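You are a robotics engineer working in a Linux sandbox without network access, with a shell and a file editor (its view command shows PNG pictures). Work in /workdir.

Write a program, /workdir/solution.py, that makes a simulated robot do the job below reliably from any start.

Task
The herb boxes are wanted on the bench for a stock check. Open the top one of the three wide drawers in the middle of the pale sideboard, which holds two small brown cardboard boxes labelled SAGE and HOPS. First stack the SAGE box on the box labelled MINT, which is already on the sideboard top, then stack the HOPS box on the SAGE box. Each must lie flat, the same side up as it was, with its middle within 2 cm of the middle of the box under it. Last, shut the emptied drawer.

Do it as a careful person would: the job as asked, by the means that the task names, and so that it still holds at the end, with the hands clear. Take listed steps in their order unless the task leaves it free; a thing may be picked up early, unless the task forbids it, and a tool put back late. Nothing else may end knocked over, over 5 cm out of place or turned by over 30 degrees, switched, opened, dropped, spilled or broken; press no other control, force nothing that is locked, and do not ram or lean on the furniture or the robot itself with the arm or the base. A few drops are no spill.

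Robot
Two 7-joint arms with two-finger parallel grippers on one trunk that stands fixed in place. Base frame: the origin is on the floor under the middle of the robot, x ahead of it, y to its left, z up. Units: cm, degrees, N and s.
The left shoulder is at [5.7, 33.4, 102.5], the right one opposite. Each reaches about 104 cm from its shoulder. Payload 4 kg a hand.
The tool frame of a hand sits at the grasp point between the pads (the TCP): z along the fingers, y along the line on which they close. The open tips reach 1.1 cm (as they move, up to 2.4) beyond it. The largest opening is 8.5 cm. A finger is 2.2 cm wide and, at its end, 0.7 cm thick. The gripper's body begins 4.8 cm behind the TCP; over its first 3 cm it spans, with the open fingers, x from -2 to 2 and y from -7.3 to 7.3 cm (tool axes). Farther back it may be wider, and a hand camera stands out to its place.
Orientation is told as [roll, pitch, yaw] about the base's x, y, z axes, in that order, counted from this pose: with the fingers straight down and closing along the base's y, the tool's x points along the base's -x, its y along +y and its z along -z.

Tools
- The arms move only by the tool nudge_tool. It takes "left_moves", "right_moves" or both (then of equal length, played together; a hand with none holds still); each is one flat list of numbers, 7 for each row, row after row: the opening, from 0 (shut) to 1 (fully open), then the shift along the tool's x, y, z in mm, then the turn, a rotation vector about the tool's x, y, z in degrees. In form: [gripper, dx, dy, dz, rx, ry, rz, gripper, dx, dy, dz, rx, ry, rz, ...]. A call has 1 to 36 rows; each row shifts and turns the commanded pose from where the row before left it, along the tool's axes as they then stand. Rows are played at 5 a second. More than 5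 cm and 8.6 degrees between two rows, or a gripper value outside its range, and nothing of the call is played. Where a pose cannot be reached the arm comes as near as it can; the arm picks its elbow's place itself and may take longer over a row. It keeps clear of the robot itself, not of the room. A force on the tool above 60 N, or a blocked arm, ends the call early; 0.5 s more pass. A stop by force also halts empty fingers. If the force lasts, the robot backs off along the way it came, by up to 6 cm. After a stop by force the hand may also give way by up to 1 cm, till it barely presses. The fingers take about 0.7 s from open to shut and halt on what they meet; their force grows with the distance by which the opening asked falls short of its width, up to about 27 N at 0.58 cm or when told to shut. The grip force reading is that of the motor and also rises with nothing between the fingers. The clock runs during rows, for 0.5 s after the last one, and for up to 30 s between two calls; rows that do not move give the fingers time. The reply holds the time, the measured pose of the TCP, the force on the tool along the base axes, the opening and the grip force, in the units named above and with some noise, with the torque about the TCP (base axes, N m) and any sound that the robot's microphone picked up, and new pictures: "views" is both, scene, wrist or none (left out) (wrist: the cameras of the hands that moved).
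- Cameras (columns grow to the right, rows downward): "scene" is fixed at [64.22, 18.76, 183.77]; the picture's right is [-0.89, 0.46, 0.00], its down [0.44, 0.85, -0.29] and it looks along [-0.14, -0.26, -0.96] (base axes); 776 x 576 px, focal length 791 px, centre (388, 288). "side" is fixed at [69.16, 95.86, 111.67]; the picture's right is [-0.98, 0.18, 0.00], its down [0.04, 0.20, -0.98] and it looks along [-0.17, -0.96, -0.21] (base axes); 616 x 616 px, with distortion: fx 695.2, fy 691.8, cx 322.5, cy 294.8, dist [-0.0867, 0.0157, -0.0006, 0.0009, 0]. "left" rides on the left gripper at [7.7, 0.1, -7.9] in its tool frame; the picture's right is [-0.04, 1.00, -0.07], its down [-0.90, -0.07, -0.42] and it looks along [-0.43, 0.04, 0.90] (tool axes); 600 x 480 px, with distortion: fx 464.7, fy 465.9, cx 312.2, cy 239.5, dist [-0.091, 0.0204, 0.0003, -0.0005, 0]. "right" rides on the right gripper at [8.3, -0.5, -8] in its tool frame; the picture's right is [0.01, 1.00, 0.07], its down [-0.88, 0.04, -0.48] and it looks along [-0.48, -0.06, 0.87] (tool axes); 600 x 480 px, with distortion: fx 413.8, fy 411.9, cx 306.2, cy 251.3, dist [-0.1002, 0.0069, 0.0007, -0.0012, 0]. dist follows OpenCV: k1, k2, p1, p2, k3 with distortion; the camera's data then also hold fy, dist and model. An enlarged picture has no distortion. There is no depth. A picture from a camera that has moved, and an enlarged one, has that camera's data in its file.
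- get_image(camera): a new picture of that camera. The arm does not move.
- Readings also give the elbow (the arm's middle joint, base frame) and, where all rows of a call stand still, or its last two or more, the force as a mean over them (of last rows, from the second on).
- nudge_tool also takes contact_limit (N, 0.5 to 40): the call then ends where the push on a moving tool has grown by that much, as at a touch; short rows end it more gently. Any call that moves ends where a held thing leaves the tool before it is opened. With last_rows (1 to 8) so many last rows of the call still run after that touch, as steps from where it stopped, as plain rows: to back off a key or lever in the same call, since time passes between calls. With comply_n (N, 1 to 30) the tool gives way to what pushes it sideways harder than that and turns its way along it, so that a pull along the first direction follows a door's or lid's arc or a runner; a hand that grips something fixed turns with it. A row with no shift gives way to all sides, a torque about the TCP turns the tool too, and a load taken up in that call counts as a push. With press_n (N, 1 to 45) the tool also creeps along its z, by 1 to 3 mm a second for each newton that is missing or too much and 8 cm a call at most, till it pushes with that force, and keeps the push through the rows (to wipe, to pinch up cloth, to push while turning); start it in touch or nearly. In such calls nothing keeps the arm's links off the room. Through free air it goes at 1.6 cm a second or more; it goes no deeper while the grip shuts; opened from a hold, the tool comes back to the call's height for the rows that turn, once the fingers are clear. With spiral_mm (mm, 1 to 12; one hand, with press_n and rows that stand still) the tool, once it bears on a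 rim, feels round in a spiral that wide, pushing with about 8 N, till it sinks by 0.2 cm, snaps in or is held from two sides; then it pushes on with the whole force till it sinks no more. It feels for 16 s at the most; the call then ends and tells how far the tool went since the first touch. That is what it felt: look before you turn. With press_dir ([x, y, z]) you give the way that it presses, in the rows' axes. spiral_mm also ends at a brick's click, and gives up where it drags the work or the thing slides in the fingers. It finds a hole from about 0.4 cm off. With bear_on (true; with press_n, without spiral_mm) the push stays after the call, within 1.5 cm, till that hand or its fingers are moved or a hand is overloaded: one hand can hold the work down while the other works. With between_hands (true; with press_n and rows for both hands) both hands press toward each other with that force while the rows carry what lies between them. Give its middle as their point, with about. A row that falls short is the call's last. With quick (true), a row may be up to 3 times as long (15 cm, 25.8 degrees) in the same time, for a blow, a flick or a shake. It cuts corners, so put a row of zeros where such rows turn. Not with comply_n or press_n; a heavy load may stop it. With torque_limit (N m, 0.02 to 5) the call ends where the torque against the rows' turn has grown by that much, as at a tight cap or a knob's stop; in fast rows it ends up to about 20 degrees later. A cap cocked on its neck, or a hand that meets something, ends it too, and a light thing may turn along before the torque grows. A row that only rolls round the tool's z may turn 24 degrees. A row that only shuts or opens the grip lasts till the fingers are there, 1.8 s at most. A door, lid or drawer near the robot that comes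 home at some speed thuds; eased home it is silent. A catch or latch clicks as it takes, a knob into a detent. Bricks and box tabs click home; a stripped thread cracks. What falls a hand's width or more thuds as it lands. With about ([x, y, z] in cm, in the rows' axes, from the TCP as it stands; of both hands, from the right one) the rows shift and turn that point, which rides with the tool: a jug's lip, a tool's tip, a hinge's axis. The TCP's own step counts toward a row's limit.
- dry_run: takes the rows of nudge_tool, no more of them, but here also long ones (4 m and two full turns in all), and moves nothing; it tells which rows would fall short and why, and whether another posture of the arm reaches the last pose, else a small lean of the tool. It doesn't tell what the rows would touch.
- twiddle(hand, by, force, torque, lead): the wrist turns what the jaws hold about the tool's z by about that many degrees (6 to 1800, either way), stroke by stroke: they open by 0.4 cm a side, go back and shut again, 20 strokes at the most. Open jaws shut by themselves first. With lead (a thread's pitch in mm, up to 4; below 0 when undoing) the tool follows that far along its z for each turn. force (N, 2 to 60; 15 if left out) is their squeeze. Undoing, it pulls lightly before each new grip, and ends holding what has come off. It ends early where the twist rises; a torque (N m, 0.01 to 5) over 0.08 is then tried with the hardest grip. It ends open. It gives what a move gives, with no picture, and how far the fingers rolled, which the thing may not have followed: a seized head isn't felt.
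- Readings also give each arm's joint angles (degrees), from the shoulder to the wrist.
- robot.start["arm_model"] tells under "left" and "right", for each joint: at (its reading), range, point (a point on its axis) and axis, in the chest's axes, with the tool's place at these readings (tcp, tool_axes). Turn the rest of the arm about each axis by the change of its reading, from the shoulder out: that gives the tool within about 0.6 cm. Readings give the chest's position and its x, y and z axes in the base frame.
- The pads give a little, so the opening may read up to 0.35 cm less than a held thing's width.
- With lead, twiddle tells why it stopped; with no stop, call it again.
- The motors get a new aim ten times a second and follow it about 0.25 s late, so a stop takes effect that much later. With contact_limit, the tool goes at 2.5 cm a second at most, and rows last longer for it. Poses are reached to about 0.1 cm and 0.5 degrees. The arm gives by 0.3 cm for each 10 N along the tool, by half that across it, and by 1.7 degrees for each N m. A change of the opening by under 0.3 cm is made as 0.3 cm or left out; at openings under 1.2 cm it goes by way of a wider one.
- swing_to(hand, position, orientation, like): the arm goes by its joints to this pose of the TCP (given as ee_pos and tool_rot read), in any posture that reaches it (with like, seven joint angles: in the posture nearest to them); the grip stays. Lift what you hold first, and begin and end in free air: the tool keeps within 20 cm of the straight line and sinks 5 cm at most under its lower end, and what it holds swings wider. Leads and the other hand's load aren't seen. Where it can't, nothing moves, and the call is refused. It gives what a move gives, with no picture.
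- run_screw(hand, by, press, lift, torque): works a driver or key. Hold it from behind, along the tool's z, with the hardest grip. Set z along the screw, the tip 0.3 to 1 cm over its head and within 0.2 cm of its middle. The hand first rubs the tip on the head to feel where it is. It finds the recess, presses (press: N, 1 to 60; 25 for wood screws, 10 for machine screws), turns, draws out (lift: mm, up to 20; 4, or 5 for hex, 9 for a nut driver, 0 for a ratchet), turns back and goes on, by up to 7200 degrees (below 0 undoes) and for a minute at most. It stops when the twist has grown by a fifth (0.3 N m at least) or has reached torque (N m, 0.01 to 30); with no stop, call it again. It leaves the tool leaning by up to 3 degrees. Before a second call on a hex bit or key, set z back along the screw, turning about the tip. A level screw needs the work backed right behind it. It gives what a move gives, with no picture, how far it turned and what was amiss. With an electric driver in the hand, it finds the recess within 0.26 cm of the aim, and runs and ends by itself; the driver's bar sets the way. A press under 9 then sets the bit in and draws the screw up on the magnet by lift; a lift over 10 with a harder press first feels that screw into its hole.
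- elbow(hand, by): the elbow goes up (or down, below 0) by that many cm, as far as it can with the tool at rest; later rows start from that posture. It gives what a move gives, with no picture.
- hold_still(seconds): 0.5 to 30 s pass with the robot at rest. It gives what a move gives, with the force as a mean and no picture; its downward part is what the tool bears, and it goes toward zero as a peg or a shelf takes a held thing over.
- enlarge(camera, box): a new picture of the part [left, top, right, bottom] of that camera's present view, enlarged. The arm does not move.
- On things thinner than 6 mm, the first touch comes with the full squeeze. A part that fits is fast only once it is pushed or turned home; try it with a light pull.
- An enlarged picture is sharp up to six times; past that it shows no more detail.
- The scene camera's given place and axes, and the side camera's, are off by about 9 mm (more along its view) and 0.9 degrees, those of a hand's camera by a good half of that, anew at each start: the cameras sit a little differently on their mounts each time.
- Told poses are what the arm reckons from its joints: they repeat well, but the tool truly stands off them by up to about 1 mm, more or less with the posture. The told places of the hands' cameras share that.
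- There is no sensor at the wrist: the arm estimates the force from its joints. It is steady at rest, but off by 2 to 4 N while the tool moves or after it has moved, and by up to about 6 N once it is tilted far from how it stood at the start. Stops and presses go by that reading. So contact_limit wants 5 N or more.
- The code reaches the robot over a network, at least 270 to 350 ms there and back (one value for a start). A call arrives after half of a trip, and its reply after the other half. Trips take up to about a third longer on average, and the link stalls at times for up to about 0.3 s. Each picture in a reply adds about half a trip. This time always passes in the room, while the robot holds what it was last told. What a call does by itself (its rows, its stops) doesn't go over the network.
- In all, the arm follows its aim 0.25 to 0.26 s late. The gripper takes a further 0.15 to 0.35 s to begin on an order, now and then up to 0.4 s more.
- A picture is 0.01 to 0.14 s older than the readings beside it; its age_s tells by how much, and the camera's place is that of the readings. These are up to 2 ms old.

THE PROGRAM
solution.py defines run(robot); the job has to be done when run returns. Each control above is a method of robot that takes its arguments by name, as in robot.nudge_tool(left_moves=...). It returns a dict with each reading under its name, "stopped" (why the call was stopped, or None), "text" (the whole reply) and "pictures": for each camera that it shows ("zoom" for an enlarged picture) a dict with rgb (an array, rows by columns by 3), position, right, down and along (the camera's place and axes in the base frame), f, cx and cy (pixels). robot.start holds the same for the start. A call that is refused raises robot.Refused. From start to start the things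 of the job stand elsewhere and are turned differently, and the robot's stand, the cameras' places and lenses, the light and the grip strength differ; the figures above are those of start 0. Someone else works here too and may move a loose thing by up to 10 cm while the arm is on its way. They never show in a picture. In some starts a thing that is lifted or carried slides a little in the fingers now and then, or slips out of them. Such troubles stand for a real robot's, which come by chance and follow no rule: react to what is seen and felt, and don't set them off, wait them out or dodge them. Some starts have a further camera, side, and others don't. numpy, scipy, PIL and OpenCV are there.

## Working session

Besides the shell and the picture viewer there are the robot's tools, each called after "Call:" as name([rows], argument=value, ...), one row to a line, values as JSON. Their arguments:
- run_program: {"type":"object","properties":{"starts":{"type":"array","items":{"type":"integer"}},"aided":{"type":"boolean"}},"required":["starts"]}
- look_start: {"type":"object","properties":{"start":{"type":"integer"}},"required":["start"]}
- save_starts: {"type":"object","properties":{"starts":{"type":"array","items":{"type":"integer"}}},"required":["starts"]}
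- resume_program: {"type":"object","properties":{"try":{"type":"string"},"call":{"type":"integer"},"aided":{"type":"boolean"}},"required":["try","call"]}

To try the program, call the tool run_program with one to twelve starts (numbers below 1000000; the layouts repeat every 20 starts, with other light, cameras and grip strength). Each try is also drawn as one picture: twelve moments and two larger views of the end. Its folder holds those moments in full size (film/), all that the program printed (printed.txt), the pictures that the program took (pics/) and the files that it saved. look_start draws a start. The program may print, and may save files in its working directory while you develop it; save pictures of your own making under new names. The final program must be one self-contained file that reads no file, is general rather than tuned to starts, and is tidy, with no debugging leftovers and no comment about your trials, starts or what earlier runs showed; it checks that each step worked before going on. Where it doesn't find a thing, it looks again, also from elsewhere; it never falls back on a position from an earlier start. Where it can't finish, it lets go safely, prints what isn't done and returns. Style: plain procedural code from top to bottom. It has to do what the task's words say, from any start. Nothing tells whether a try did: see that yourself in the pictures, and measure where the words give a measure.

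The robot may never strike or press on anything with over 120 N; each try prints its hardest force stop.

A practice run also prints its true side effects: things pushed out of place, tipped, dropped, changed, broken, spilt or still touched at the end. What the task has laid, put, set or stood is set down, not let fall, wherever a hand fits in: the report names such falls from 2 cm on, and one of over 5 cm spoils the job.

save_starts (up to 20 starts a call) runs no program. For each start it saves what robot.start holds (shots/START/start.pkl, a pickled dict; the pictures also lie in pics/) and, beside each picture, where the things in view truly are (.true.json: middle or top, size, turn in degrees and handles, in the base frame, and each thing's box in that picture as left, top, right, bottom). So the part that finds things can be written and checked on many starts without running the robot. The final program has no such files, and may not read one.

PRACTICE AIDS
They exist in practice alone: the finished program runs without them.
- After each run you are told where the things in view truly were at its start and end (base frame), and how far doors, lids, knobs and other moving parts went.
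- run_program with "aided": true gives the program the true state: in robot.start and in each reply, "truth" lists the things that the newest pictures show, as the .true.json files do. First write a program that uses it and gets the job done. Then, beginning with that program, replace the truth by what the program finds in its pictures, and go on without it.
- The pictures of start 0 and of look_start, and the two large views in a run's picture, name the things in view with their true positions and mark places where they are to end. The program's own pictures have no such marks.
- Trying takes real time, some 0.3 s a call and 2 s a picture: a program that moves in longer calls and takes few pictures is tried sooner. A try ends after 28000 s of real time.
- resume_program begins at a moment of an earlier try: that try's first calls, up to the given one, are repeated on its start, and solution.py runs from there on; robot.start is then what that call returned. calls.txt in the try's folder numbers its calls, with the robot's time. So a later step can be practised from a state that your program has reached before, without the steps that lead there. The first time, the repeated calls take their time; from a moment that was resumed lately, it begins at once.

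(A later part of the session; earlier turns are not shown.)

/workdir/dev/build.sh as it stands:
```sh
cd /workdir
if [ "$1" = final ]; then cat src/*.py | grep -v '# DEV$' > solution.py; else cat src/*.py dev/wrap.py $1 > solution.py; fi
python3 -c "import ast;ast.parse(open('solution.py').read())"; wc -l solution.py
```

Call:
run_program(starts=[120,121,122,123,124,125,126,127,128,129])

```text
start 120: the program ran to its end; ended at 279 s after 94 calls; force stops 0; side effects: none; picture: runs/028_start120/film.png
truly, at the start (base frame, cm): top sideboard drawer middle [85.3, -6.0, 67.3], slid to 0.0 (shut 0.0, open 34.8); dried herb box middle [80.0, -2.0, 87.6], turned -135.0 degrees; left hot plate heat dial middle [75.4, -28.4, 90.0], turned to 210.0 degrees (shut 210.0, open 0.0)
truly, at the end (base frame, cm): top sideboard drawer middle [85.3, -6.0, 67.3], slid to -0.0 (shut 0.0, open 34.8); dried herb box middle [80.1, -1.8, 91.6], turned 45.0 degrees; dried herb box middle [80.1, -2.0, 87.6], turned -135.0 degrees; dried herb box middle [80.0, -1.5, 95.6], turned -135.0 degrees; left hot plate heat dial middle [75.4, -28.4, 90.0], turned to 210.0 degrees (shut 210.0, open 0.0)
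truly, parts that move: top sideboard drawer slides from 0 (shut) to 348 (open) mm: 0 at the start, 0 to 333.7 on the way, -0 at the end; left hot plate heat dial turns from 210 (shut) to 0 (open) degrees: 210 at the start, 210 to 210 on the way, 210 at the end; corks drawer slides from 0 (shut) to 125 (open) mm: 0 at the start, 0 to 0 on the way, 0 at the end; vials drawer slides from 0 (shut) to 125 (open) mm: 0 at the start, 0 to 0 on the way, 0 at the end; caps drawer slides from 0 (shut) to 125 (open) mm: 0 at the start, 0 to 0 on the way, 0 at the end; mint drawer slides from 0 (shut) to 125 (open) mm: 0 at the start, 0 to 0 on the way, 0 at the end; middle sideboard drawer slides from 0 (shut) to 348 (open) mm: 0 at the start, 0 to 0 on the way, 0 at the end; left sideboard door turns from 0 (shut) to 108 (open) degrees: 0 at the start, 0 to 0 on the way, 0 at the end
Done: SAGE is on MINT, HOPS is on SAGE and the drawer is shut.

start 121: the program ran to its end; ended at 305 s after 110 calls; force stops 0; side effects: none; picture: runs/028_start121/film.png
truly, at the start (base frame, cm): top sideboard drawer middle [66.8, -5.6, 66.9], slid to 5.44 (shut 0.0, open 34.8); dried herb box middle [62.8, 0.5, 62.7], turned -129.0 degrees; dried herb box middle [64.2, -2.0, 87.2], turned -120.0 degrees; dried herb box middle [74.0, -15.5, 62.7], turned 56.0 degrees; left hot plate heat dial middle [63.4, -28.3, 89.5], turned to 210.0 degrees (shut 210.0, open 0.0)
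truly, at the end (base frame, cm): top sideboard drawer middle [72.2, -5.4, 66.9], slid to -0.0 (shut 0.0, open 34.8); dried herb box middle [64.2, -2.1, 91.2], turned -105.0 degrees; dried herb box middle [64.3, -2.0, 87.2], turned -120.0 degrees; dried herb box middle [64.0, -2.1, 95.2], turned 75.0 degrees; right hot plate heat dial middle [64.2, -51.3, 89.5], turned to 210.0 degrees (shut 210.0, open 0.0); left hot plate heat dial middle [63.4, -28.3, 89.5], turned to 210.0 degrees (shut 210.0, open 0.0); hot plate middle [77.9, -39.3, 89.4], turned -88.0 degrees
truly, parts that move: top sideboard drawer slides from 0 (shut) to 348 (open) mm: 54.4 at the start, -0 to 322.6 on the way, -0 at the end; left hot plate heat dial turns from 210 (shut) to 0 (open) degrees: 210 at the start, 210 to 210 on the way, 210 at the end; corks drawer slides from 0 (shut) to 125 (open) mm: 0 at the start, 0 to 0 on the way, 0 at the end; vials drawer slides from 0 (shut) to 125 (open) mm: 0 at the start, 0 to 0 on the way, 0 at the end; caps drawer slides from 0 (shut) to 125 (open) mm: 0 at the start, 0 to 0 on the way, 0 at the end; droppers drawer slides from 0 (shut) to 125 (open) mm: 0 at the start, 0 to 0 on the way, 0 at the end; mint drawer slides from 0 (shut) to 125 (open) mm: 0 at the start, 0 to 0 on the way, 0 at the end; nettle drawer slides from 0 (shut) to 125 (open) mm: 0 at the start, 0 to 0 on the way, 0 at the end
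Not done: shutting the drawer (the drawer did not go home).

start 122: the program ran to its end; ended at 244 s after 90 calls; force stops 0; side effects: none; picture: runs/028_start122/film.png
truly, at the start (base frame, cm): top sideboard drawer middle [74.9, -0.1, 67.5], slid to 0.0 (shut 0.0, open 34.8); dried herb box middle [65.2, 1.8, 87.8], turned 109.0 degrees; left hot plate heat dial middle [66.0, -22.8, 90.1], turned to 210.0 degrees (shut 210.0, open 0.0); right hot plate heat dial middle [66.7, -45.8, 90.1], turned to 210.0 degrees (shut 210.0, open 0.0); hot plate middle [80.4, -33.9, 90.0], turned -88.0 degrees
truly, at the end (base frame, cm): top sideboard drawer middle [74.9, -0.1, 67.5], slid to -0.0 (shut 0.0, open 34.8); dried herb box middle [65.3, 1.8, 91.8], turned 109.0 degrees; dried herb box middle [65.3, 1.8, 87.8], turned 109.0 degrees; dried herb box middle [65.2, 1.8, 95.8], turned 109.0 degrees; right hot plate heat dial middle [66.7, -45.8, 90.1], turned to 210.0 degrees (shut 210.0, open 0.0); left hot plate heat dial middle [66.0, -22.8, 90.1], turned to 210.0 degrees (shut 210.0, open 0.0); hot plate middle [80.4, -33.9, 90.0], turned -88.0 degrees
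truly, parts that move: top sideboard drawer slides from 0 (shut) to 348 (open) mm: 0 at the start, 0 to 333.9 on the way, -0 at the end; left hot plate heat dial turns from 210 (shut) to 0 (open) degrees: 210 at the start, 210 to 210 on the way, 210 at the end; right hot plate heat dial turns from 210 (shut) to 0 (open) degrees: 210 at the start, 210 to 210 on the way, 210 at the end; corks drawer slides from 0 (shut) to 125 (open) mm: 0 at the start, 0 to 0 on the way, 0 at the end; vials drawer slides from 0 (shut) to 125 (open) mm: 0 at the start, 0 to 0 on the way, 0 at the end; mint drawer slides from 0 (shut) to 125 (open) mm: 0 at the start, 0 to 0 on the way, 0 at the end; middle sideboard drawer slides from 0 (shut) to 348 (open) mm: 0 at the start, 0 to 0 on the way, 0 at the end; left sideboard door turns from 0 (shut) to 108 (open) degrees: 0 at the start, 0 to 0 on the way, 0 at the end
Done: SAGE is on MINT, HOPS is on SAGE and the drawer is shut.

start 123: the program ran to its end; ended at 357 s after 121 calls; force stops 0; side effects: none; picture: runs/028_start123/film.png
truly, at the start (base frame, cm): top sideboard drawer middle [82.5, -4.7, 68.1], slid to 6.64 (shut 0.0, open 34.8); dried herb box middle [87.3, -6.8, 63.9], turned -3.0 degrees; dried herb box middle [85.4, -8.1, 88.4], turned 1.0 degrees; dried herb box middle [96.0, -14.2, 63.9], turned -121.0 degrees; left hot plate heat dial middle [77.1, -26.7, 90.7], turned to 210.0 degrees (shut 210.0, open 0.0); right hot plate heat dial middle [74.5, -49.6, 90.7], turned to 210.0 degrees (shut 210.0, open 0.0)
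truly, at the end (base frame, cm): top sideboard drawer middle [89.1, -5.4, 68.1], slid to -0.0 (shut 0.0, open 34.8); dried herb box middle [85.3, -8.0, 92.4], turned 0.0 degrees; dried herb box middle [85.4, -8.1, 88.4], turned 1.0 degrees; dried herb box middle [85.1, -7.8, 96.4], turned -105.0 degrees; left hot plate heat dial middle [77.1, -26.7, 90.7], turned to 210.0 degrees (shut 210.0, open 0.0)
truly, parts that move: top sideboard drawer slides from 0 (shut) to 348 (open) mm: 66.4 at the start, -0 to 325.7 on the way, -0 at the end; left hot plate heat dial turns from 210 (shut) to 0 (open) degrees: 210 at the start, 210 to 210 on the way, 210 at the end; right hot plate heat dial turns from 210 (shut) to 0 (open) degrees: 210 at the start, 210 to 210 on the way, 210 at the end; corks drawer slides from 0 (shut) to 125 (open) mm: 0 at the start, 0 to 0 on the way, 0 at the end; middle sideboard drawer slides from 0 (shut) to 348 (open) mm: 0 at the start, 0 to 0 on the way, 0 at the end; right sideboard door turns from 0 (shut) to 108 (open) degrees: 0 at the start, 0 to 0 on the way, 0 at the end; caps drawer slides from 0 (shut) to 125 (open) mm: 0 at the start, 0 to 0 on the way, 0 at the end
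Done: SAGE is on MINT, HOPS is on SAGE and the drawer is shut.

start 124: the program ran to its end; ended at 263 s after 90 calls; force stops 0; side effects: none; picture: runs/028_start124/film.png
truly, at the start (base frame, cm): top sideboard drawer middle [74.1, -0.4, 67.5], slid to 5.35 (shut 0.0, open 34.8); dried herb box middle [84.4, 6.9, 63.3], turned 4.0 degrees; dried herb box middle [76.7, 4.7, 87.8], turned -117.0 degrees; dried herb box middle [86.1, -3.2, 63.3], turned 11.0 degrees; left hot plate heat dial middle [67.6, -22.3, 90.1], turned to 210.0 degrees (shut 210.0, open 0.0); right hot plate heat dial middle [65.2, -45.2, 90.1], turned to 210.0 degrees (shut 210.0, open 0.0); hot plate middle [80.4, -35.2, 90.0], turned -96.0 degrees
truly, at the end (base frame, cm): top sideboard drawer middle [79.5, -0.9, 67.5], slid to -0.0 (shut 0.0, open 34.8); dried herb box middle [76.7, 4.7, 91.8], turned -117.0 degrees; dried herb box middle [76.8, 4.7, 87.8], turned -117.0 degrees; dried herb box middle [76.7, 4.7, 95.8], turned 18.0 degrees; right hot plate heat dial middle [65.2, -45.2, 90.1], turned to 210.0 degrees (shut 210.0, open 0.0); left hot plate heat dial middle [67.6, -22.3, 90.1], turned to 210.0 degrees (shut 210.0, open 0.0); hot plate middle [80.4, -35.2, 90.0], turned -96.0 degrees
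truly, parts that move: top sideboard drawer slides from 0 (shut) to 348 (open) mm: 53.5 at the start, -0 to 335.3 on the way, -0 at the end; left hot plate heat dial turns from 210 (shut) to 0 (open) degrees: 210 at the start, 210 to 210 on the way, 210 at the end; right hot plate heat dial turns from 210 (shut) to 0 (open) degrees: 210 at the start, 210 to 210 on the way, 210 at the end; corks drawer slides from 0 (shut) to 125 (open) mm: 0 at the start, 0 to 0 on the way, 0 at the end; vials drawer slides from 0 (shut) to 125 (open) mm: 0 at the start, 0 to 0 on the way, 0 at the end; caps drawer slides from 0 (shut) to 125 (open) mm: 0 at the start, 0 to 0 on the way, 0 at the end; droppers drawer slides from 0 (shut) to 125 (open) mm: 0 at the start, 0 to 0 on the way, 0 at the end; middle sideboard drawer slides from 0 (shut) to 348 (open) mm: 0 at the start, 0 to 0 on the way, 0 at the end
Done: SAGE is on MINT, HOPS is on SAGE and the drawer is shut.

start 125: the program ran to its end; ended at 345 s after 111 calls; force stops 0; side effects: none; picture: runs/028_start125/film.png
truly, at the start (base frame, cm): top sideboard drawer middle [80.9, 11.1, 68.5], slid to 3.61 (shut 0.0, open 34.8); dried herb box middle [93.9, 19.9, 64.3], turned 82.0 degrees; dried herb box middle [80.2, 5.6, 88.8], turned -165.0 degrees; dried herb box middle [91.9, 0.2, 64.3], turned -2.0 degrees
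truly, at the end (base frame, cm): top sideboard drawer middle [84.5, 11.5, 68.5], slid to -0.0 (shut 0.0, open 34.8); dried herb box middle [80.1, 5.7, 92.8], turned 1.0 degrees; dried herb box middle [80.2, 5.6, 88.8], turned -165.0 degrees; dried herb box middle [79.8, 5.6, 96.8], turned 1.0 degrees; right hot plate heat dial middle [79.4, -34.7, 91.1], turned to 210.0 degrees (shut 210.0, open 0.0); left hot plate heat dial middle [77.1, -11.8, 91.1], turned to 210.0 degrees (shut 210.0, open 0.0); hot plate middle [92.3, -21.9, 91.0], turned -84.0 degrees
truly, parts that move: top sideboard drawer slides from 0 (shut) to 348 (open) mm: 36.1 at the start, -0 to 328.7 on the way, -0 at the end; right hot plate heat dial turns from 210 (shut) to 0 (open) degrees: 210 at the start, 210 to 210 on the way, 210 at the end; left hot plate heat dial turns from 210 (shut) to 0 (open) degrees: 210 at the start, 210 to 210 on the way, 210 at the end; corks drawer slides from 0 (shut) to 125 (open) mm: 0 at the start, 0 to 0 on the way, 0 at the end; vials drawer slides from 0 (shut) to 125 (open) mm: 0 at the start, 0 to 0 on the way, 0 at the end; caps drawer slides from 0 (shut) to 125 (open) mm: 0 at the start, 0 to 0 on the way, 0 at the end; mint drawer slides from 0 (shut) to 125 (open) mm: 0 at the start, 0 to 0 on the way, 0 at the end; droppers drawer slides from 0 (shut) to 125 (open) mm: 0 at the start, 0 to 0 on the way, 0 at the end
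Done: SAGE is on MINT, HOPS is on SAGE and the drawer is shut.

start 126: the program ran to its end; ended at 254 s after 92 calls; force stops 0; side effects: none; picture: runs/028_start126/film.png
truly, at the start (base frame, cm): top sideboard drawer middle [80.3, 5.5, 67.9], slid to 0.0 (shut 0.0, open 34.8); dried herb box middle [73.4, 4.3, 88.2], turned -131.0 degrees; left hot plate heat dial middle [72.8, -17.8, 90.5], turned to 210.0 degrees (shut 210.0, open 0.0)
truly, at the end (base frame, cm): top sideboard drawer middle [80.3, 5.5, 67.9], slid to -0.0 (shut 0.0, open 34.8); dried herb box middle [73.4, 4.2, 92.2], turned 34.0 degrees; dried herb box middle [73.4, 4.3, 88.2], turned -131.0 degrees; dried herb box middle [73.3, 4.2, 96.2], turned 34.0 degrees; right hot plate heat dial middle [74.8, -40.7, 90.5], turned to 210.0 degrees (shut 210.0, open 0.0); left hot plate heat dial middle [72.8, -17.8, 90.5], turned to 210.0 degrees (shut 210.0, open 0.0); hot plate middle [87.8, -27.9, 90.4], turned -85.0 degrees
truly, parts that move: top sideboard drawer slides from 0 (shut) to 348 (open) mm: 0 at the start, 0 to 331.8 on the way, -0 at the end; left hot plate heat dial turns from 210 (shut) to 0 (open) degrees: 210 at the start, 210 to 210 on the way, 210 at the end; right hot plate heat dial turns from 210 (shut) to 0 (open) degrees: 210 at the start, 210 to 210 on the way, 210 at the end; corks drawer slides from 0 (shut) to 125 (open) mm: 0 at the start, 0 to 0 on the way, 0 at the end; vials drawer slides from 0 (shut) to 125 (open) mm: 0 at the start, 0 to 0 on the way, 0 at the end; caps drawer slides from 0 (shut) to 125 (open) mm: 0 at the start, 0 to 0 on the way, 0 at the end; droppers drawer slides from 0 (shut) to 125 (open) mm: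 0 at the start, 0 to 0 on the way, 0 at the end; mint drawer slides from 0 (shut) to 125 (open) mm: 0 at the start, 0 to 0 on the way, 0 at the end
Done: SAGE is on MINT, HOPS is on SAGE and the drawer is shut.

start 127: the program ran to its end; ended at 314 s after 102 calls; force stops 0; side effects: none; picture: runs/028_start127/film.png
truly, at the start (base frame, cm): top sideboard drawer middle [73.9, 2.9, 68.4], slid to 5.11 (shut 0.0, open 34.8); dried herb box middle [67.7, 6.6, 88.7], turned -58.0 degrees; left hot plate heat dial middle [68.4, -19.4, 91.0], turned to 210.0 degrees (shut 210.0, open 0.0)
truly, at the end (base frame, cm): top sideboard drawer middle [79.0, 2.6, 68.4], slid to -0.0 (shut 0.0, open 34.8); dried herb box middle [67.5, 6.5, 92.7], turned -58.0 degrees; dried herb box middle [67.7, 6.6, 88.7], turned -58.0 degrees; dried herb box middle [67.5, 6.3, 96.7], turned 121.0 degrees; right hot plate heat dial middle [67.3, -42.4, 91.0], turned to 210.0 degrees (shut 210.0, open 0.0); left hot plate heat dial middle [68.4, -19.4, 91.0], turned to 210.0 degrees (shut 210.0, open 0.0); hot plate middle [81.9, -31.6, 90.9], turned -93.0 degrees
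truly, parts that move: top sideboard drawer slides from 0 (shut) to 348 (open) mm: 51.1 at the start, -0 to 331.8 on the way, -0 at the end; left hot plate heat dial turns from 210 (shut) to 0 (open) degrees: 210 at the start, 210 to 210 on the way, 210 at the end; right hot plate heat dial turns from 210 (shut) to 0 (open) degrees: 210 at the start, 210 to 210 on the way, 210 at the end; corks drawer slides from 0 (shut) to 125 (open) mm: 0 at the start, 0 to 0 on the way, 0 at the end; vials drawer slides from 0 (shut) to 125 (open) mm: 0 at the start, 0 to 0 on the way, 0 at the end; caps drawer slides from 0 (shut) to 125 (open) mm: 0 at the start, 0 to 0 on the way, 0 at the end; droppers drawer slides from 0 (shut) to 125 (open) mm: 0 at the start, 0 to 0 on the way, 0 at the end; middle sideboard drawer slides from 0 (shut) to 348 (open) mm: 0 at the start, 0 to 0 on the way, 0 at the end
Done: SAGE is on MINT, HOPS is on SAGE and the drawer is shut.

start 128: the program ran to its end; ended at 266 s after 91 calls; force stops 0; side effects: none; picture: runs/028_start128/film.png
truly, at the start (base frame, cm): top sideboard drawer middle [68.1, -12.7, 67.4], slid to 4.26 (shut 0.0, open 34.8); dried herb box middle [63.3, -15.1, 87.7], turned -177.0 degrees; dried herb box middle [74.0, -18.3, 63.3], turned -22.0 degrees; left hot plate heat dial middle [61.8, -35.0, 90.1], turned to 210.0 degrees (shut 210.0, open 0.0); right hot plate heat dial middle [60.8, -58.0, 90.1], turned to 210.0 degrees (shut 210.0, open 0.0); hot plate middle [75.4, -47.1, 90.0], turned -93.0 degrees
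truly, at the end (base frame, cm): top sideboard drawer middle [72.4, -12.9, 67.4], slid to -0.0 (shut 0.0, open 34.8); dried herb box middle [63.1, -15.2, 91.7], turned -177.0 degrees; dried herb box middle [63.3, -15.1, 87.7], turned -177.0 degrees; dried herb box middle [62.9, -15.3, 95.7], turned 2.0 degrees; right hot plate heat dial middle [60.8, -58.0, 90.1], turned to 210.0 degrees (shut 210.0, open 0.0); left hot plate heat dial middle [61.8, -35.0, 90.1], turned to 210.0 degrees (shut 210.0, open 0.0); hot plate middle [75.4, -47.1, 90.0], turned -93.0 degrees
truly, parts that move: top sideboard drawer slides from 0 (shut) to 348 (open) mm: 42.6 at the start, -0 to 328.4 on the way, -0 at the end; left hot plate heat dial turns from 210 (shut) to 0 (open) degrees: 210 at the start, 210 to 210 on the way, 210 at the end; right hot plate heat dial turns from 210 (shut) to 0 (open) degrees: 210 at the start, 210 to 210 on the way, 210 at the end; corks drawer slides from 0 (shut) to 125 (open) mm: 0 at the start, 0 to 0 on the way, 0 at the end; vials drawer slides from 0 (shut) to 125 (open) mm: 0 at the start, 0 to 0 on the way, 0 at the end; middle sideboard drawer slides from 0 (shut) to 348 (open) mm: 0 at the start, 0 to 0 on the way, 0 at the end; left sideboard door turns from 0 (shut) to 108 (open) degrees: 0 at the start, 0 to 0 on the way, 0 at the end; right sideboard door turns from 0 (shut) to 108 (open) degrees: 0 at the start, 0 to 0 on the way, 0 at the end
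Done: SAGE is on MINT, HOPS is on SAGE and the drawer is shut.

start 129: the program ran to its end; ended at 268 s after 93 calls; force stops 0; side effects: none; picture: runs/028_start129/film.png
truly, at the start (base frame, cm): top sideboard drawer middle [69.0, -2.3, 68.6], slid to 3.44 (shut 0.0, open 34.8); dried herb box middle [68.9, 4.2, 64.5], turned 137.0 degrees; dried herb box middle [69.4, 1.9, 88.9], turned -81.0 degrees; dried herb box middle [73.8, -10.5, 64.5], turned -124.0 degrees; left hot plate heat dial middle [60.6, -24.1, 91.3], turned to 210.0 degrees (shut 210.0, open 0.0); right hot plate heat dial middle [58.2, -47.0, 91.3], turned to 210.0 degrees (shut 210.0, open 0.0); hot plate middle [73.4, -37.0, 91.2], turned -96.0 degrees
truly, at the end (base frame, cm): top sideboard drawer middle [72.4, -2.7, 68.6], slid to -0.0 (shut 0.0, open 34.8); dried herb box middle [69.3, 1.8, 92.9], turned -82.0 degrees; dried herb box middle [69.4, 1.9, 88.9], turned -81.0 degrees; dried herb box middle [69.2, 1.8, 96.9], turned -82.0 degrees; right hot plate heat dial middle [58.2, -47.0, 91.3], turned to 210.0 degrees (shut 210.0, open 0.0); left hot plate heat dial middle [60.6, -24.1, 91.3], turned to 210.0 degrees (shut 210.0, open 0.0)
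truly, parts that move: top sideboard drawer slides from 0 (shut) to 348 (open) mm: 34.4 at the start, -0 to 331.2 on the way, -0 at the end; left hot plate heat dial turns from 210 (shut) to 0 (open) degrees: 210 at the start, 210 to 210 on the way, 210 at the end; right hot plate heat dial turns from 210 (shut) to 0 (open) degrees: 210 at the start, 210 to 210 on the way, 210 at the end; corks drawer slides from 0 (shut) to 125 (open) mm: 0 at the start, 0 to 0 on the way, 0 at the end; vials drawer slides from 0 (shut) to 125 (open) mm: 0 at the start, 0 to 0 on the way, 0 at the end; caps drawer slides from 0 (shut) to 125 (open) mm: 0 at the start, 0 to 0 on the way, 0 at the end; droppers drawer slides from 0 (shut) to 125 (open) mm: 0 at the start, 0 to 0 on the way, 0 at the end; tins drawer slides from 0 (shut) to 125 (open) mm: 0 at the start, 0 to 0 on the way, 0 at the end
Done: SAGE is on MINT, HOPS is on SAGE and the drawer is shut.
```

View /workdir/runs/028_start121/film.png

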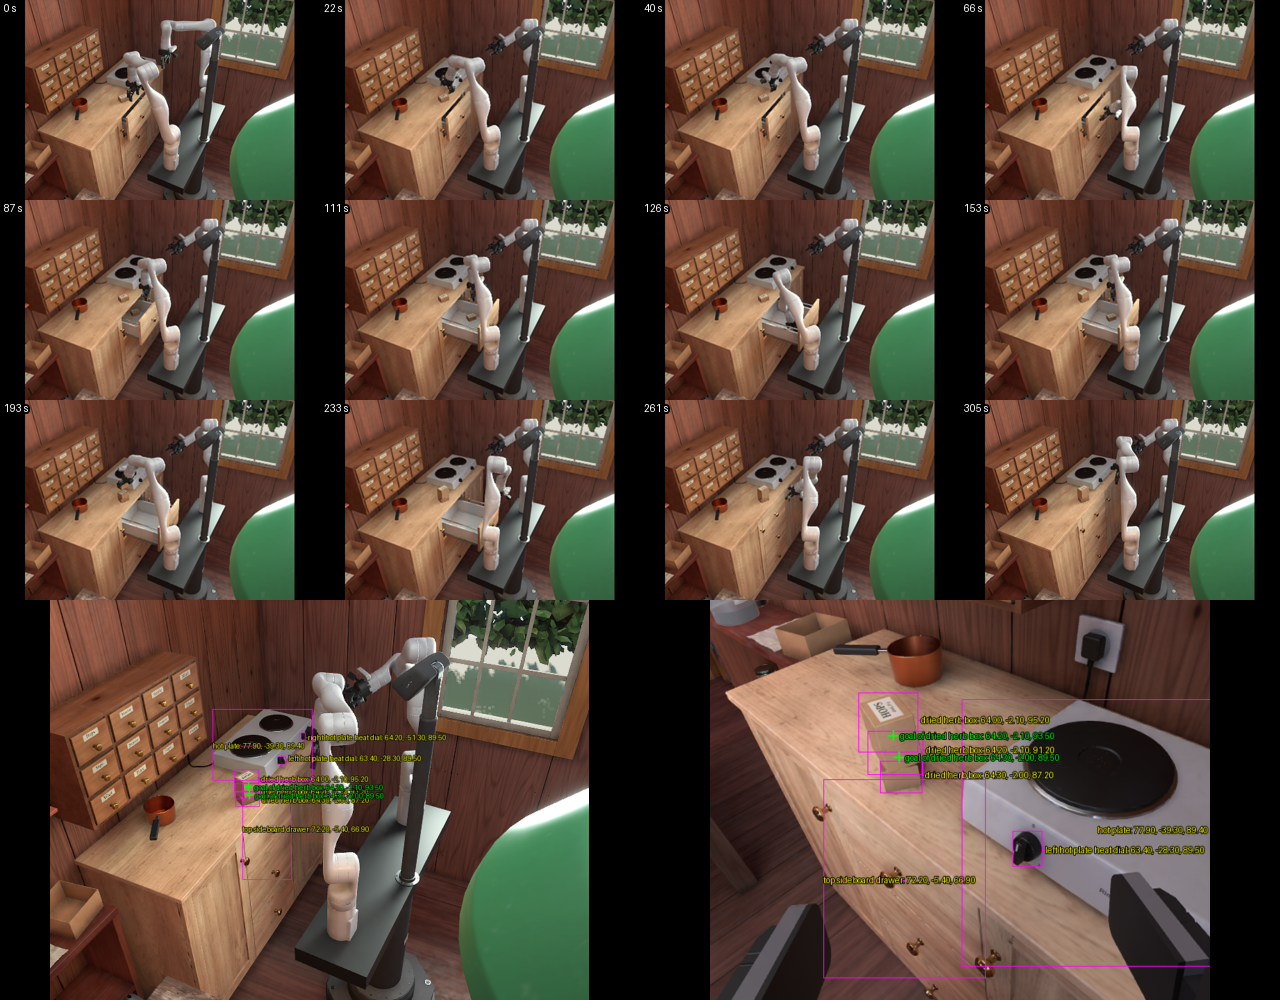

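```bash
cd /workdir && ls runs/028_start121 runs/028_start121/pics | grep -v json | tr '\n' ' '; tail -32 runs/028_start121/calls.txt | cut -c1-170; cat src/40_find.py | sed -n 1,135p
```

```text
runs/028_start121: calls.txt film film.png pics printed.txt solution.py  runs/028_start121/pics: 000_left.png 000_right.png 000_scene.png 003_zoom.png 006_zoom.png 009_zoom.png 012_zoom.png 015_zoom.png 018_zoom.png 020_left.png 023_left.png 036_left.png 048_left.png 050_left.png 051_zoom.png 057_left.png 067_zoom.png 076_left.png 077_zoom.png 081_left.png 091_zoom.png 099_left.png 100_zoom.png 103_left.png 115_left.png 127_left.png 138_left.png 79 228.8 s get_image
80 231.2 s nudge_tool
81 232.8 s swing_to
82 235.3 s nudge_tool
83 241.7 s nudge_tool
84 245.4 s nudge_tool
85 247.3 s nudge_tool
86 249.3 s nudge_tool
87 251.3 s nudge_tool
88 254.1 s swing_to
89 254.5 s get_image
90 257.1 s nudge_tool
91 260.7 s swing_to
92 263.7 s nudge_tool
93 264.7 s nudge_tool
94 268.2 s nudge_tool
95 270.2 s nudge_tool
96 272.2 s nudge_tool
97 274.4 s nudge_tool
98 277.9 s swing_to
99 278.2 s get_image
100 280.8 s nudge_tool
101 284.5 s swing_to
102 287.4 s nudge_tool
103 288.5 s nudge_tool
104 292.6 s nudge_tool
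105 294.4 s nudge_tool
106 296.8 s nudge_tool
107 298.8 s nudge_tool
108 302.3 s swing_to
109 302.7 s get_image
110 305.3 s swing_to
# ---------------------------------------------------------------- getting to know the place

def find_sideboard():
    """Finds the sideboard roughly by its knobs, from further places if the first pictures don't show it."""
    views = [state["lens"][hand] for hand in SIDE]
    for aside, yaw, tilt in (22, -15, 8), (30, -35, 20), (20, 10, 0), (None, None, None):
        board, opening = guess_sideboard(views)
        if board is not None:
            state.update(board=board, open=opening)
            if fit_sideboard(views):
                return
            del state["board"]
        for hand in SIDE if aside else ():
            goal = tool_pose([33, aside * SIDE[hand], 114], yaw * SIDE[hand], tilt, (20 - yaw) * SIDE[hand])
            joints = posture(hand, goal)
            if joints is not None and swing(hand, goal, joints):
                views.append(look(hand))
    raise Stuck("the sideboard's knobs were not found")


def stand_by(hand):
    """Puts this hand to the side, where its camera overlooks the sideboard's top."""
    side = SIDE[hand]
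    for x, spin in itertools.product((-12, -18, -24), (180, 160, 200)):
        if travel(hand, state["board"] @ tool_pose([x, 36 * side, 46], -50 * side, 68, spin)):
            return
    raise Stuck(f"the {hand} hand found no way to the side")


def face_point(hand, point, away, tilt, spin, yaw=0.0):
    """Points the hand's camera at the point, as nearly from this distance and side as the arm can."""
    toward = point - state["shoulder"][hand]
    ahead = np.degrees(np.arctan2(toward[1], toward[0])) / 2
    changes = sorted(itertools.product((0, 5, 10, 16, 22), (0, 10, -10, 20, 30, 40), (0, 20, -20, 40, -40)),
                     key=lambda change: 1.5 * change[0] + abs(change[1]) + 0.5 * abs(change[2]))
    for farther, flatter, spun in changes:
        sight = np.array([-0.3, 0, 0.954])
        goal = tool_pose(point, ahead + yaw, tilt + flatter, spin + spun)
        goal = goal @ shift(*-(state["bracket"][hand][:3, 3] + (away + farther) * sight))
        if goal[2, :3] @ sight > -0.45 or posture(hand, goal) is None:
            continue
        if clearance(hand, [goal], hand_points(WIDEST), state["boxes"].values()) > 4 and travel(hand, goal):
            return True
    return False


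def fit_mounts(sightings):
    """Finds the cameras' mount errors that make the sightings of one level box agree; gives the box or None."""
    rough = levelled(camera(sightings[0][0]) @ sightings[0][1])

    def unpack(values):
        mounts = {hand: shift(*v[:3]) @ turn(*v[3:]) for hand, v in zip(SIDE, values[5:].reshape(2, 6))}
        return rough @ shift(*values[:3]) @ turn(z=values[3]), mounts

    def disagreement(values):
        box, mounts = unpack(values)
        terms = [values[4:5] / 0.01, values[5:] / 0.4]
        for view, seen in sightings:
            pose = view["told"] @ mounts[view["hand"]]
            off = apply(inverse(pose), box[:3, 3]) - seen[:3, 3] * (1 + values[4])
            sight = seen[:3, 3] / np.linalg.norm(seen[:3, 3])
            terms += [(off - 0.5 * sight * (off @ sight)) / 0.07, turn_between(box, pose @ seen) / [1.2, 1.2, 0.3]]
        return np.concatenate(terms)

    fit = least_squares(disagreement, np.zeros(17))
    dbg("mounts", fit.x[4:], "res", np.abs(fit.fun[13:]).reshape(-1, 6).max(1))  # DEV
    if np.abs(fit.fun[13:]).max() > 6:
        return None
    box, state["mount"] = unpack(fit.x)
    return box


def calibrate(hand):
    """Looks at the MINT label from several sides, to measure where it is and how the hands' cameras really sit."""
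    for view, level in overviews(drawer_too=False):
        box = labels_at(view, level, ["MINT"]).get("MINT")
        if box is None:
            continue
        state["boxes"]["MINT"] = box
        views = []
        for away, tilt, spin in (28, 5, 0), (22, 25, 90), (30, 55, 180), (24, 25, 260):
            if face_point(hand, box[:3, 3], away, tilt, spin * SIDE[hand]):
                views.append(look_closely(hand, box[:3, 3]))
        travel(hand, over_knobs(hand))
        views.append(look_closely(OTHER[hand], box[:3, 3], 9))
        sightings = [(view, inverse(camera(view)) @ pose) for view in views
                     if (pose := track_label(view, "MINT", box)) is not None]
        hands = [view["hand"] for view, _ in sightings]
        if hands.count(hand) >= 3 and OTHER[hand] in hands and (box := fit_mounts(sightings)) is not None:
            state["boxes"]["MINT"] = box
            return
    raise Stuck("the MINT box could not be measured")


def over_knobs(hand):
    return state["board"] @ tool_pose([-20, 0, 40], 0, 8, 10 * SIDE[hand])


def knob_grasp():
    return state["board"] @ tool_pose([-state["open"] - 0.1, 0, 0.1], 0, 40)


def measure_sideboard(hand):
    """Measures the sideboard again with the calibrated camera, from afar and from near the knob."""
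    state["board"][2, 3] = foot(state["boxes"]["MINT"]) - TOP_Z
    views = []
    for aside in 0, 6, -6:
        for goal in over_knobs(hand), knob_grasp() @ shift(z=-12):
            if travel(hand, goal @ shift(y=aside)):
                views.append(look(hand))
        fit_sideboard(views, keep_height=True)
        if fit_sideboard(views, keep_height=True):
            return
    raise Stuck("the sideboard's knobs could not be measured")


# ---------------------------------------------------------------- keeping track of the boxes

def upright(box):
    """A frame along the box's edges whose z is the one most nearly up, and the box's size along its axes."""
    up = np.abs(box[2, :3]).argmax()
    first, second = [axis for axis in range(3) if axis != up]
    frame = box.copy()
    frame[:3, 0], frame[:3, 2] = box[:3, first], box[:3, up] * np.sign(box[2, up])
    frame[:3, 1] = np.cross(frame[:3, 2], frame[:3, 0])
    return frame, BOX[[first, second, up]]


def lean(box):
    return np.degrees(np.arccos(min(1.0, np.abs(box[2, :3]).max())))


def levelled(box):
    frame = upright(box)[0]
    return shift(*box[:3, 3]) @ turn(z=heading(frame)) @ inverse(frame) @ box
```

```bash
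cd /workdir && python3 - <<'E'
import cv2,numpy as np
d='runs/028_start121/pics/'
ims=[cv2.imread(d+n+'_left.png') for n in('020','023','115','138')]
cv2.imwrite('/tmp/m121.png',np.vstack([np.hstack(ims[:2]),np.hstack(ims[2:])]))
E
grep -n "^def \|^# ---" src/30_see.py; sed -n '/^def knob_evidence/,$p' src/30_see.py | head -130; cat dev/replay.py
```

```text
1:# ---------------------------------------------------------------- pictures
3:def as_view(hand, picture):
11:def camera(view):
16:def project(view, points):
29:def in_picture(view, pixels, margin=0):
33:def sample(image, pixels):
41:def blur(image, sigma):
45:def look(hand):
49:def look_closely(hand, point, radius=7.0):
60:def grid(*axes):
64:# ---------------------------------------------------------------- finding knobs
66:def knob_evidence(view, points):
78:def guess_sideboard(views):
96:def knob_pixel(view, point, reach=1.3):
116:def knob_places(board, opening):
120:def fit_sideboard(views, keep_height=False):
140:def miss(view, point, pixel):
146:# ---------------------------------------------------------------- reading labels
148:def label_points():
153:def label_layers(name):
163:def detail(image, fine, coarse):
167:def likeness(a, b):
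172:def label_brightness(view, point):
178:def spot_labels(view, area, height, names):
209:def read_label(view, name, guess, again=True):
245:def find_labels(view, area, height, names):
254:def truly_tilted(view, name, box):
def knob_evidence(view, points):
    """For each point, how much the picture shows a knob-sized spot on plain ground there (0 to 1)."""
    radii = 4 * 1.3 ** np.arange(9)
    if "spots" not in view:
        ground = np.log(cv2.medianBlur(np.ascontiguousarray(view["rgb"]), 101).astype(np.float32) + 10)
        odd = np.clip((np.abs(blur(view["log"], 0.7) - ground).max(axis=2) - 0.22) / 0.35, 0, 1)
        view["spots"] = np.array([np.maximum(blur(odd, 0.6 * r) - 1.3 * blur(odd, 1.8 * r), 0) * 2 for r in radii])
    pixels, depth = project(view, points)
    size = np.interp(view["focal"][0] * KNOB_WIDTH / 2 / depth, radii, np.arange(len(radii)))
    return ndimage.map_coordinates(view["spots"], [size, pixels[..., 1], pixels[..., 0]], order=1)


def guess_sideboard(views):
    """The sideboard's pose and the drawer's opening that put the five knobs on the most knob-like spots."""
    corner, cell = np.array([25.0, -65.0, 10.0]), 0.8
    points = corner + cell * grid(range(95), range(163), range(90))
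    evidence = sum(knob_evidence(view, points) for view in views)
    peaks = np.argwhere((evidence == ndimage.maximum_filter(evidence, 5)) & (evidence > 0.3 * evidence.max()))
    peaks = peaks[np.argsort(-evidence[tuple(peaks.T)])[:60]]
    tops = (corner + cell * (peaks[:, None] + grid(*[(-1, 0, 1)] * 3).reshape(-1, 3))).reshape(-1, 3)
    best = (0, None, None)
    for yaw, opening in itertools.product(np.arange(-20, 21, 1.5), np.arange(0, 25, 0.7)):
        offsets = apply(turn(z=yaw), np.r_[[[0, 0, 0]], OTHER_KNOBS + [opening, 0, 0]])
        cells = (tops[:, None] + offsets - corner) / cell
        scores = np.sqrt(ndimage.map_coordinates(evidence, cells.transpose(2, 0, 1), order=1)).sum(axis=1)
        if len(scores) and scores.max() > best[0]:
            best = scores.max(), shift(*tops[scores.argmax()]) @ turn(z=yaw) @ shift(opening), opening
    return best[1:]


def knob_pixel(view, point, reach=1.3):
    """Where the middle of the knob's head near this point lies in the picture, by its outline; or None."""
    sight = state["board"][:3, :3].T @ (point - camera(view)[:3, 3])
    radii = np.array([0.9, KNOB_WIDTH / 2, KNOB_WIDTH / 2])
    across = np.linalg.svd([sight / radii])[2][1:]
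    angles = np.linspace(0, 2 * np.pi, 40, endpoint=False)
    outline = point + (np.c_[np.cos(angles), np.sin(angles)] @ across * radii) @ state["board"][:3, :3].T
    middle, depth = project(view, point)
    scale = view["focal"][0] / depth
    if not in_picture(view, middle, 2.2 * scale):
        return None
    rim = project(view, outline)[0] - middle
    outward = rim / np.linalg.norm(rim, axis=1)[:, None] * max(1.2, 0.12 * scale)
    tried = middle + grid(*[np.linspace(-reach, reach, 61) * scale] * 2).reshape(-1, 1, 2)
    blue = blur(view["log"][..., 2], max(0.6, 0.04 * scale))
    step = sample(blue, tried + rim + outward) - sample(blue, tried + rim - outward)
    scores = np.tanh(np.maximum(step, -0.5 * step) / 0.25).mean(axis=1)
    return tried[scores.argmax(), 0] if scores.max() > 0.5 else None


def knob_places(board, opening):
    return apply(board, np.r_[[[-opening, 0, 0]], OTHER_KNOBS])


def fit_sideboard(views, keep_height=False):
    """Refines the sideboard's pose and the drawer's opening; tells whether enough knobs agree with them."""
    board, opening = state["board"], state["open"]
    found = [(view, index, knob_pixel(view, point))
             for view in views for index, point in enumerate(knob_places(board, opening))]
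    found = [sighting for sighting in found if sighting[2] is not None]
    if len(found) < 6:
        return False

    def misses(change):
        knobs = knob_places(board @ shift(*change[:3]) @ turn(z=change[3]), opening + change[4])
        return np.concatenate([miss(view, knobs[index], pixel) for view, index, pixel in found])

    play = np.array([50, 50, 0.01 if keep_height else 50, 50, 50])
    fit = least_squares(misses, np.zeros(5), bounds=(-play, play), loss="soft_l1", f_scale=0.25)
    state["board"], state["open"] = board @ shift(*fit.x[:3]) @ turn(z=fit.x[3]), opening + fit.x[4]
    agreeing = [index for (_, index, _), off in zip(found, fit.fun.reshape(-1, 2)) if np.linalg.norm(off) < 1.2]
    return agreeing.count(0) >= 2 and len(set(agreeing)) >= 4 and len(agreeing) >= 6


def miss(view, point, pixel):
    """By how many cm the pixel's line of sight passes the point."""
    expected, depth = project(view, point)
    return (pixel - expected) * depth / view["focal"]


# ---------------------------------------------------------------- reading labels

def label_points():
    """A millimetre grid on the labelled face, rows from the lettering's top down, in the box's frame."""
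    return grid((24.5 - np.arange(50)) / 10, (np.arange(70) - 34.5) / 10, [BOX[2] / 2])[:, :, 0][..., [1, 0, 2]]


def label_layers(name):
    """How much paper and how much ink there is at each of the label points."""
    paper = np.clip((np.array(LABEL) / 2 - np.abs(label_points()[..., :2])) * 10 + 0.5, 0, 1).prod(axis=2)
    ink = np.zeros_like(paper)
    for art, top, left in (LETTERING[name], 15, 11), (SMALL_PRINT, 30, 19):
        shades = np.array([[".:+#".index(mark) / 3 for mark in line] for line in art.split()])
        ink[top:top + len(shades), left:left + shades.shape[1]] = shades
    return paper.astype(np.float32), ink.astype(np.float32)


def detail(image, fine, coarse):
    return blur(image, fine) - blur(image, coarse)


def likeness(a, b):
    a, b = a - a.mean(), b - b.mean()
    return float((a * b).sum() / (np.linalg.norm(a) * np.linalg.norm(b) + 1e-9))


def label_brightness(view, point):
    """The picture's green and blue, in which paper stands out from card, smoothed to the label grid."""
    scale = view["focal"][0] / max(project(view, point)[1], 8.0)
    return blur(view["log"][..., 1:].mean(axis=2), max(0.3, 0.04 * scale))


def spot_labels(view, area, height, names):
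    """Rough poses of boxes whose level labels show in this area (x from, x to, y from, y to) at this height."""
    middle = state["board"] @ shift(np.mean(area[:2]), np.mean(area[2:]), height)
    half = np.hypot(area[1] - area[0], area[3] - area[2]) / 2 + 4.5
    ticks = np.arange(-half, half, 0.2)
    plane = grid(-ticks, ticks, [0.0])[:, :, 0][..., [1, 0, 2]]
    centres = plane[12:-12, 17:-17]
    image = label_brightness(view, middle[:3, 3])
    patterns = {}
    for name in names:
        paper, ink = label_layers(name)
        patterns[name] = detail(cv2.resize(0.5 * paper - ink, (35, 25), interpolation=cv2.INTER_AREA), 0.8, 3)
    guesses = []
    for yaw in range(0, 360, 8):
        frame = middle @ turn(z=yaw)
        flat = detail(sample(image, project(view, apply(frame, plane))[0]), 0.8, 3)
        place = on_board(apply(frame, centres))
        allowed = np.all((place[..., :2] > area[0::2]) & (place[..., :2] < area[1::2]), axis=-1)
"""replay(run_dir, upto=None, src=None) -> namespace of the program after replaying logged replies"""
import pickle, glob, cv2, numpy as np, sys
np.set_printoptions(precision=2,suppress=True,linewidth=200)
class End(BaseException): pass
def decode(e):
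    r=dict(e['reply']); r['pictures']={c:{k:(cv2.imdecode(v,1) if k=='rgb' else v) for k,v in p.items()} for c,p in r['pictures'].items()}
    return r
def loadlog(d): return pickle.load(open(f'/workdir/runs/{d}/log.pkl','rb'))
class Fake:
    class Refused(Exception): pass
    def __init__(s,log,upto): s.log={e['n']:e for e in log}; s.start=decode(log[0]); s.n=0; s.upto=upto or log[-1]['n']
    def out(s,*a): print(*a)
    def __getattr__(s,name):
        def call(**kw):
            s.n+=1
            if s.n>s.upto: s.n-=1; print('END at',name,{k:(np.round(v,1) if k in('position','orientation','like') else '') for k,v in kw.items()}); raise End()
            if s.n not in s.log: raise s.Refused('logged')
            e=s.log[s.n]
            if e['name']!=name: print('DIVERGED',s.n,name,e['name']); raise End()
            return decode(e)
        return call
def source(d=None):
    if d:
        t=open(f'/workdir/runs/{d}/solution.py').read(); return t.split('# ---- development wrapper')[0]
    return ''.join(open(f).read() for f in sorted(glob.glob('/workdir/src/*.py')))
def space(d=None,quiet=False):
    ns={}; exec(compile(source(d),'sol','exec'),ns)
    R=ns['Rotation']
    ns['show']=lambda T: str(np.r_[T[:3,3],R.from_matrix(T[:3,:3]).as_euler('xyz',degrees=True)].round(2).tolist())
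    ns['dbg']=(lambda *a:None) if quiet else (lambda *a: print('   #',*a))
    return ns
def replay(d,upto=None,own=True,quiet=True):
    """own: run the try's own code, then hand its state to the present code"""
    ns=space(d if own else None,quiet); f=Fake(loadlog(d),upto)
    try: ns['run'](f)
    except End: pass
    new=space(); new['state'].update(ns['state']); new['fake']=f
    return new
```

View /tmp/m121.png

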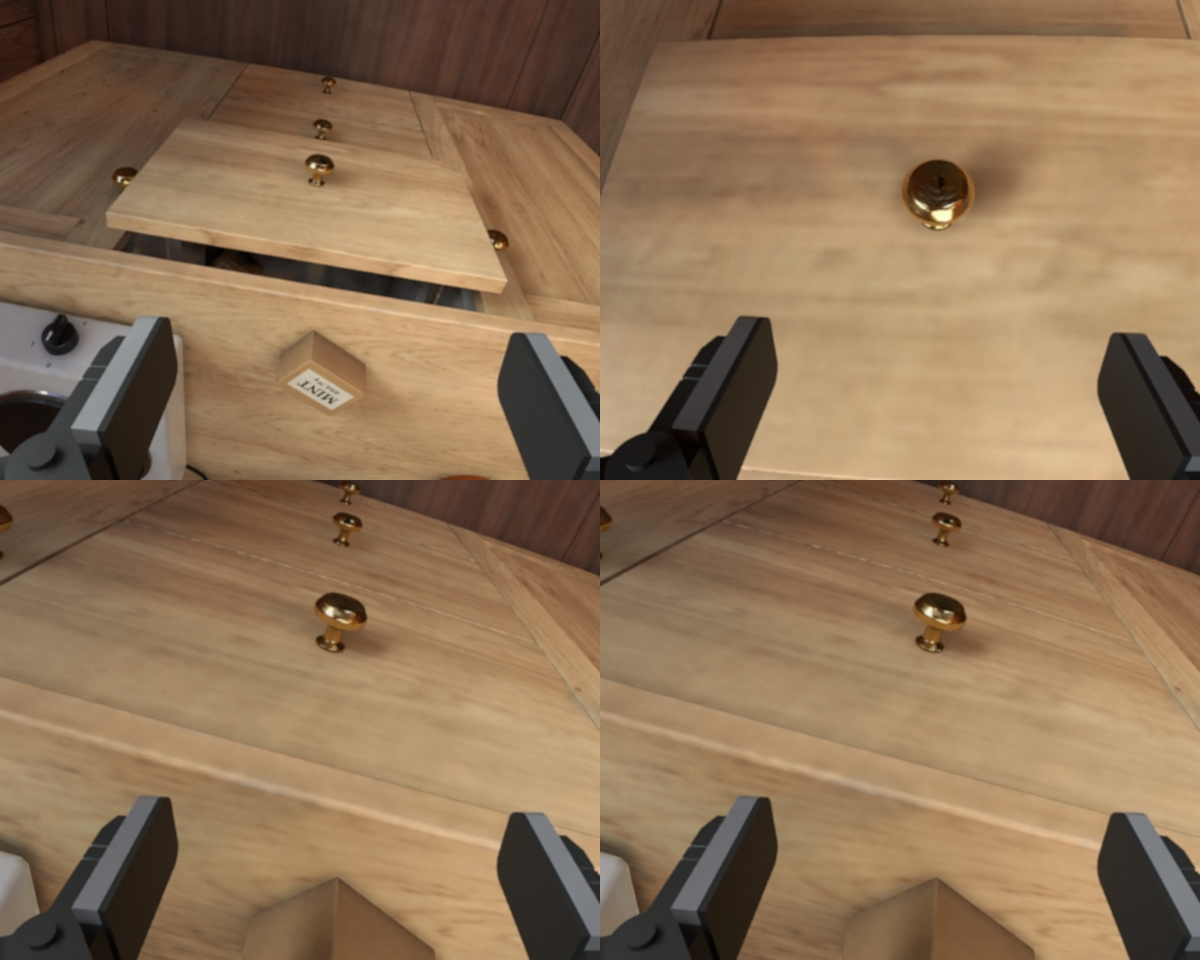

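```bash
cd /workdir && bash dev/build.sh
```

```text
1611 solution.py
```

Call:
run_program(starts=[121])

```text
start 121: the program ran to its end; ended at 253 s after 91 calls; force stops 0; side effects: none; picture: runs/029_start121/film.png
truly, at the start (base frame, cm): top sideboard drawer middle [66.8, -5.6, 66.9], slid to 5.44 (shut 0.0, open 34.8); dried herb box middle [62.8, 0.5, 62.7], turned -129.0 degrees; dried herb box middle [64.2, -2.0, 87.2], turned -120.0 degrees; dried herb box middle [74.0, -15.5, 62.7], turned 56.0 degrees; left hot plate heat dial middle [63.4, -28.3, 89.5], turned to 210.0 degrees (shut 210.0, open 0.0)
truly, at the end (base frame, cm): top sideboard drawer middle [72.2, -5.4, 66.9], slid to -0.0 (shut 0.0, open 34.8); dried herb box middle [64.2, -2.0, 91.2], turned -105.0 degrees; dried herb box middle [64.2, -2.0, 87.2], turned -120.0 degrees; dried herb box middle [64.1, -2.1, 95.2], turned 75.0 degrees; right hot plate heat dial middle [64.2, -51.3, 89.5], turned to 210.0 degrees (shut 210.0, open 0.0); left hot plate heat dial middle [63.4, -28.3, 89.5], turned to 210.0 degrees (shut 210.0, open 0.0); hot plate middle [77.9, -39.3, 89.4], turned -88.0 degrees
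truly, parts that move: top sideboard drawer slides from 0 (shut) to 348 (open) mm: 54.4 at the start, -0 to 322.5 on the way, -0 at the end; left hot plate heat dial turns from 210 (shut) to 0 (open) degrees: 210 at the start, 210 to 210 on the way, 210 at the end; corks drawer slides from 0 (shut) to 125 (open) mm: 0 at the start, 0 to 0 on the way, 0 at the end; vials drawer slides from 0 (shut) to 125 (open) mm: 0 at the start, 0 to 0 on the way, 0 at the end; caps drawer slides from 0 (shut) to 125 (open) mm: 0 at the start, 0 to 0 on the way, 0 at the end; droppers drawer slides from 0 (shut) to 125 (open) mm: 0 at the start, 0 to 0 on the way, 0 at the end; mint drawer slides from 0 (shut) to 125 (open) mm: 0 at the start, 0 to 0 on the way, 0 at the end; nettle drawer slides from 0 (shut) to 125 (open) mm: 0 at the start, 0 to 0 on the way, 0 at the end
Done: SAGE is on MINT, HOPS is on SAGE and the drawer is shut.
```

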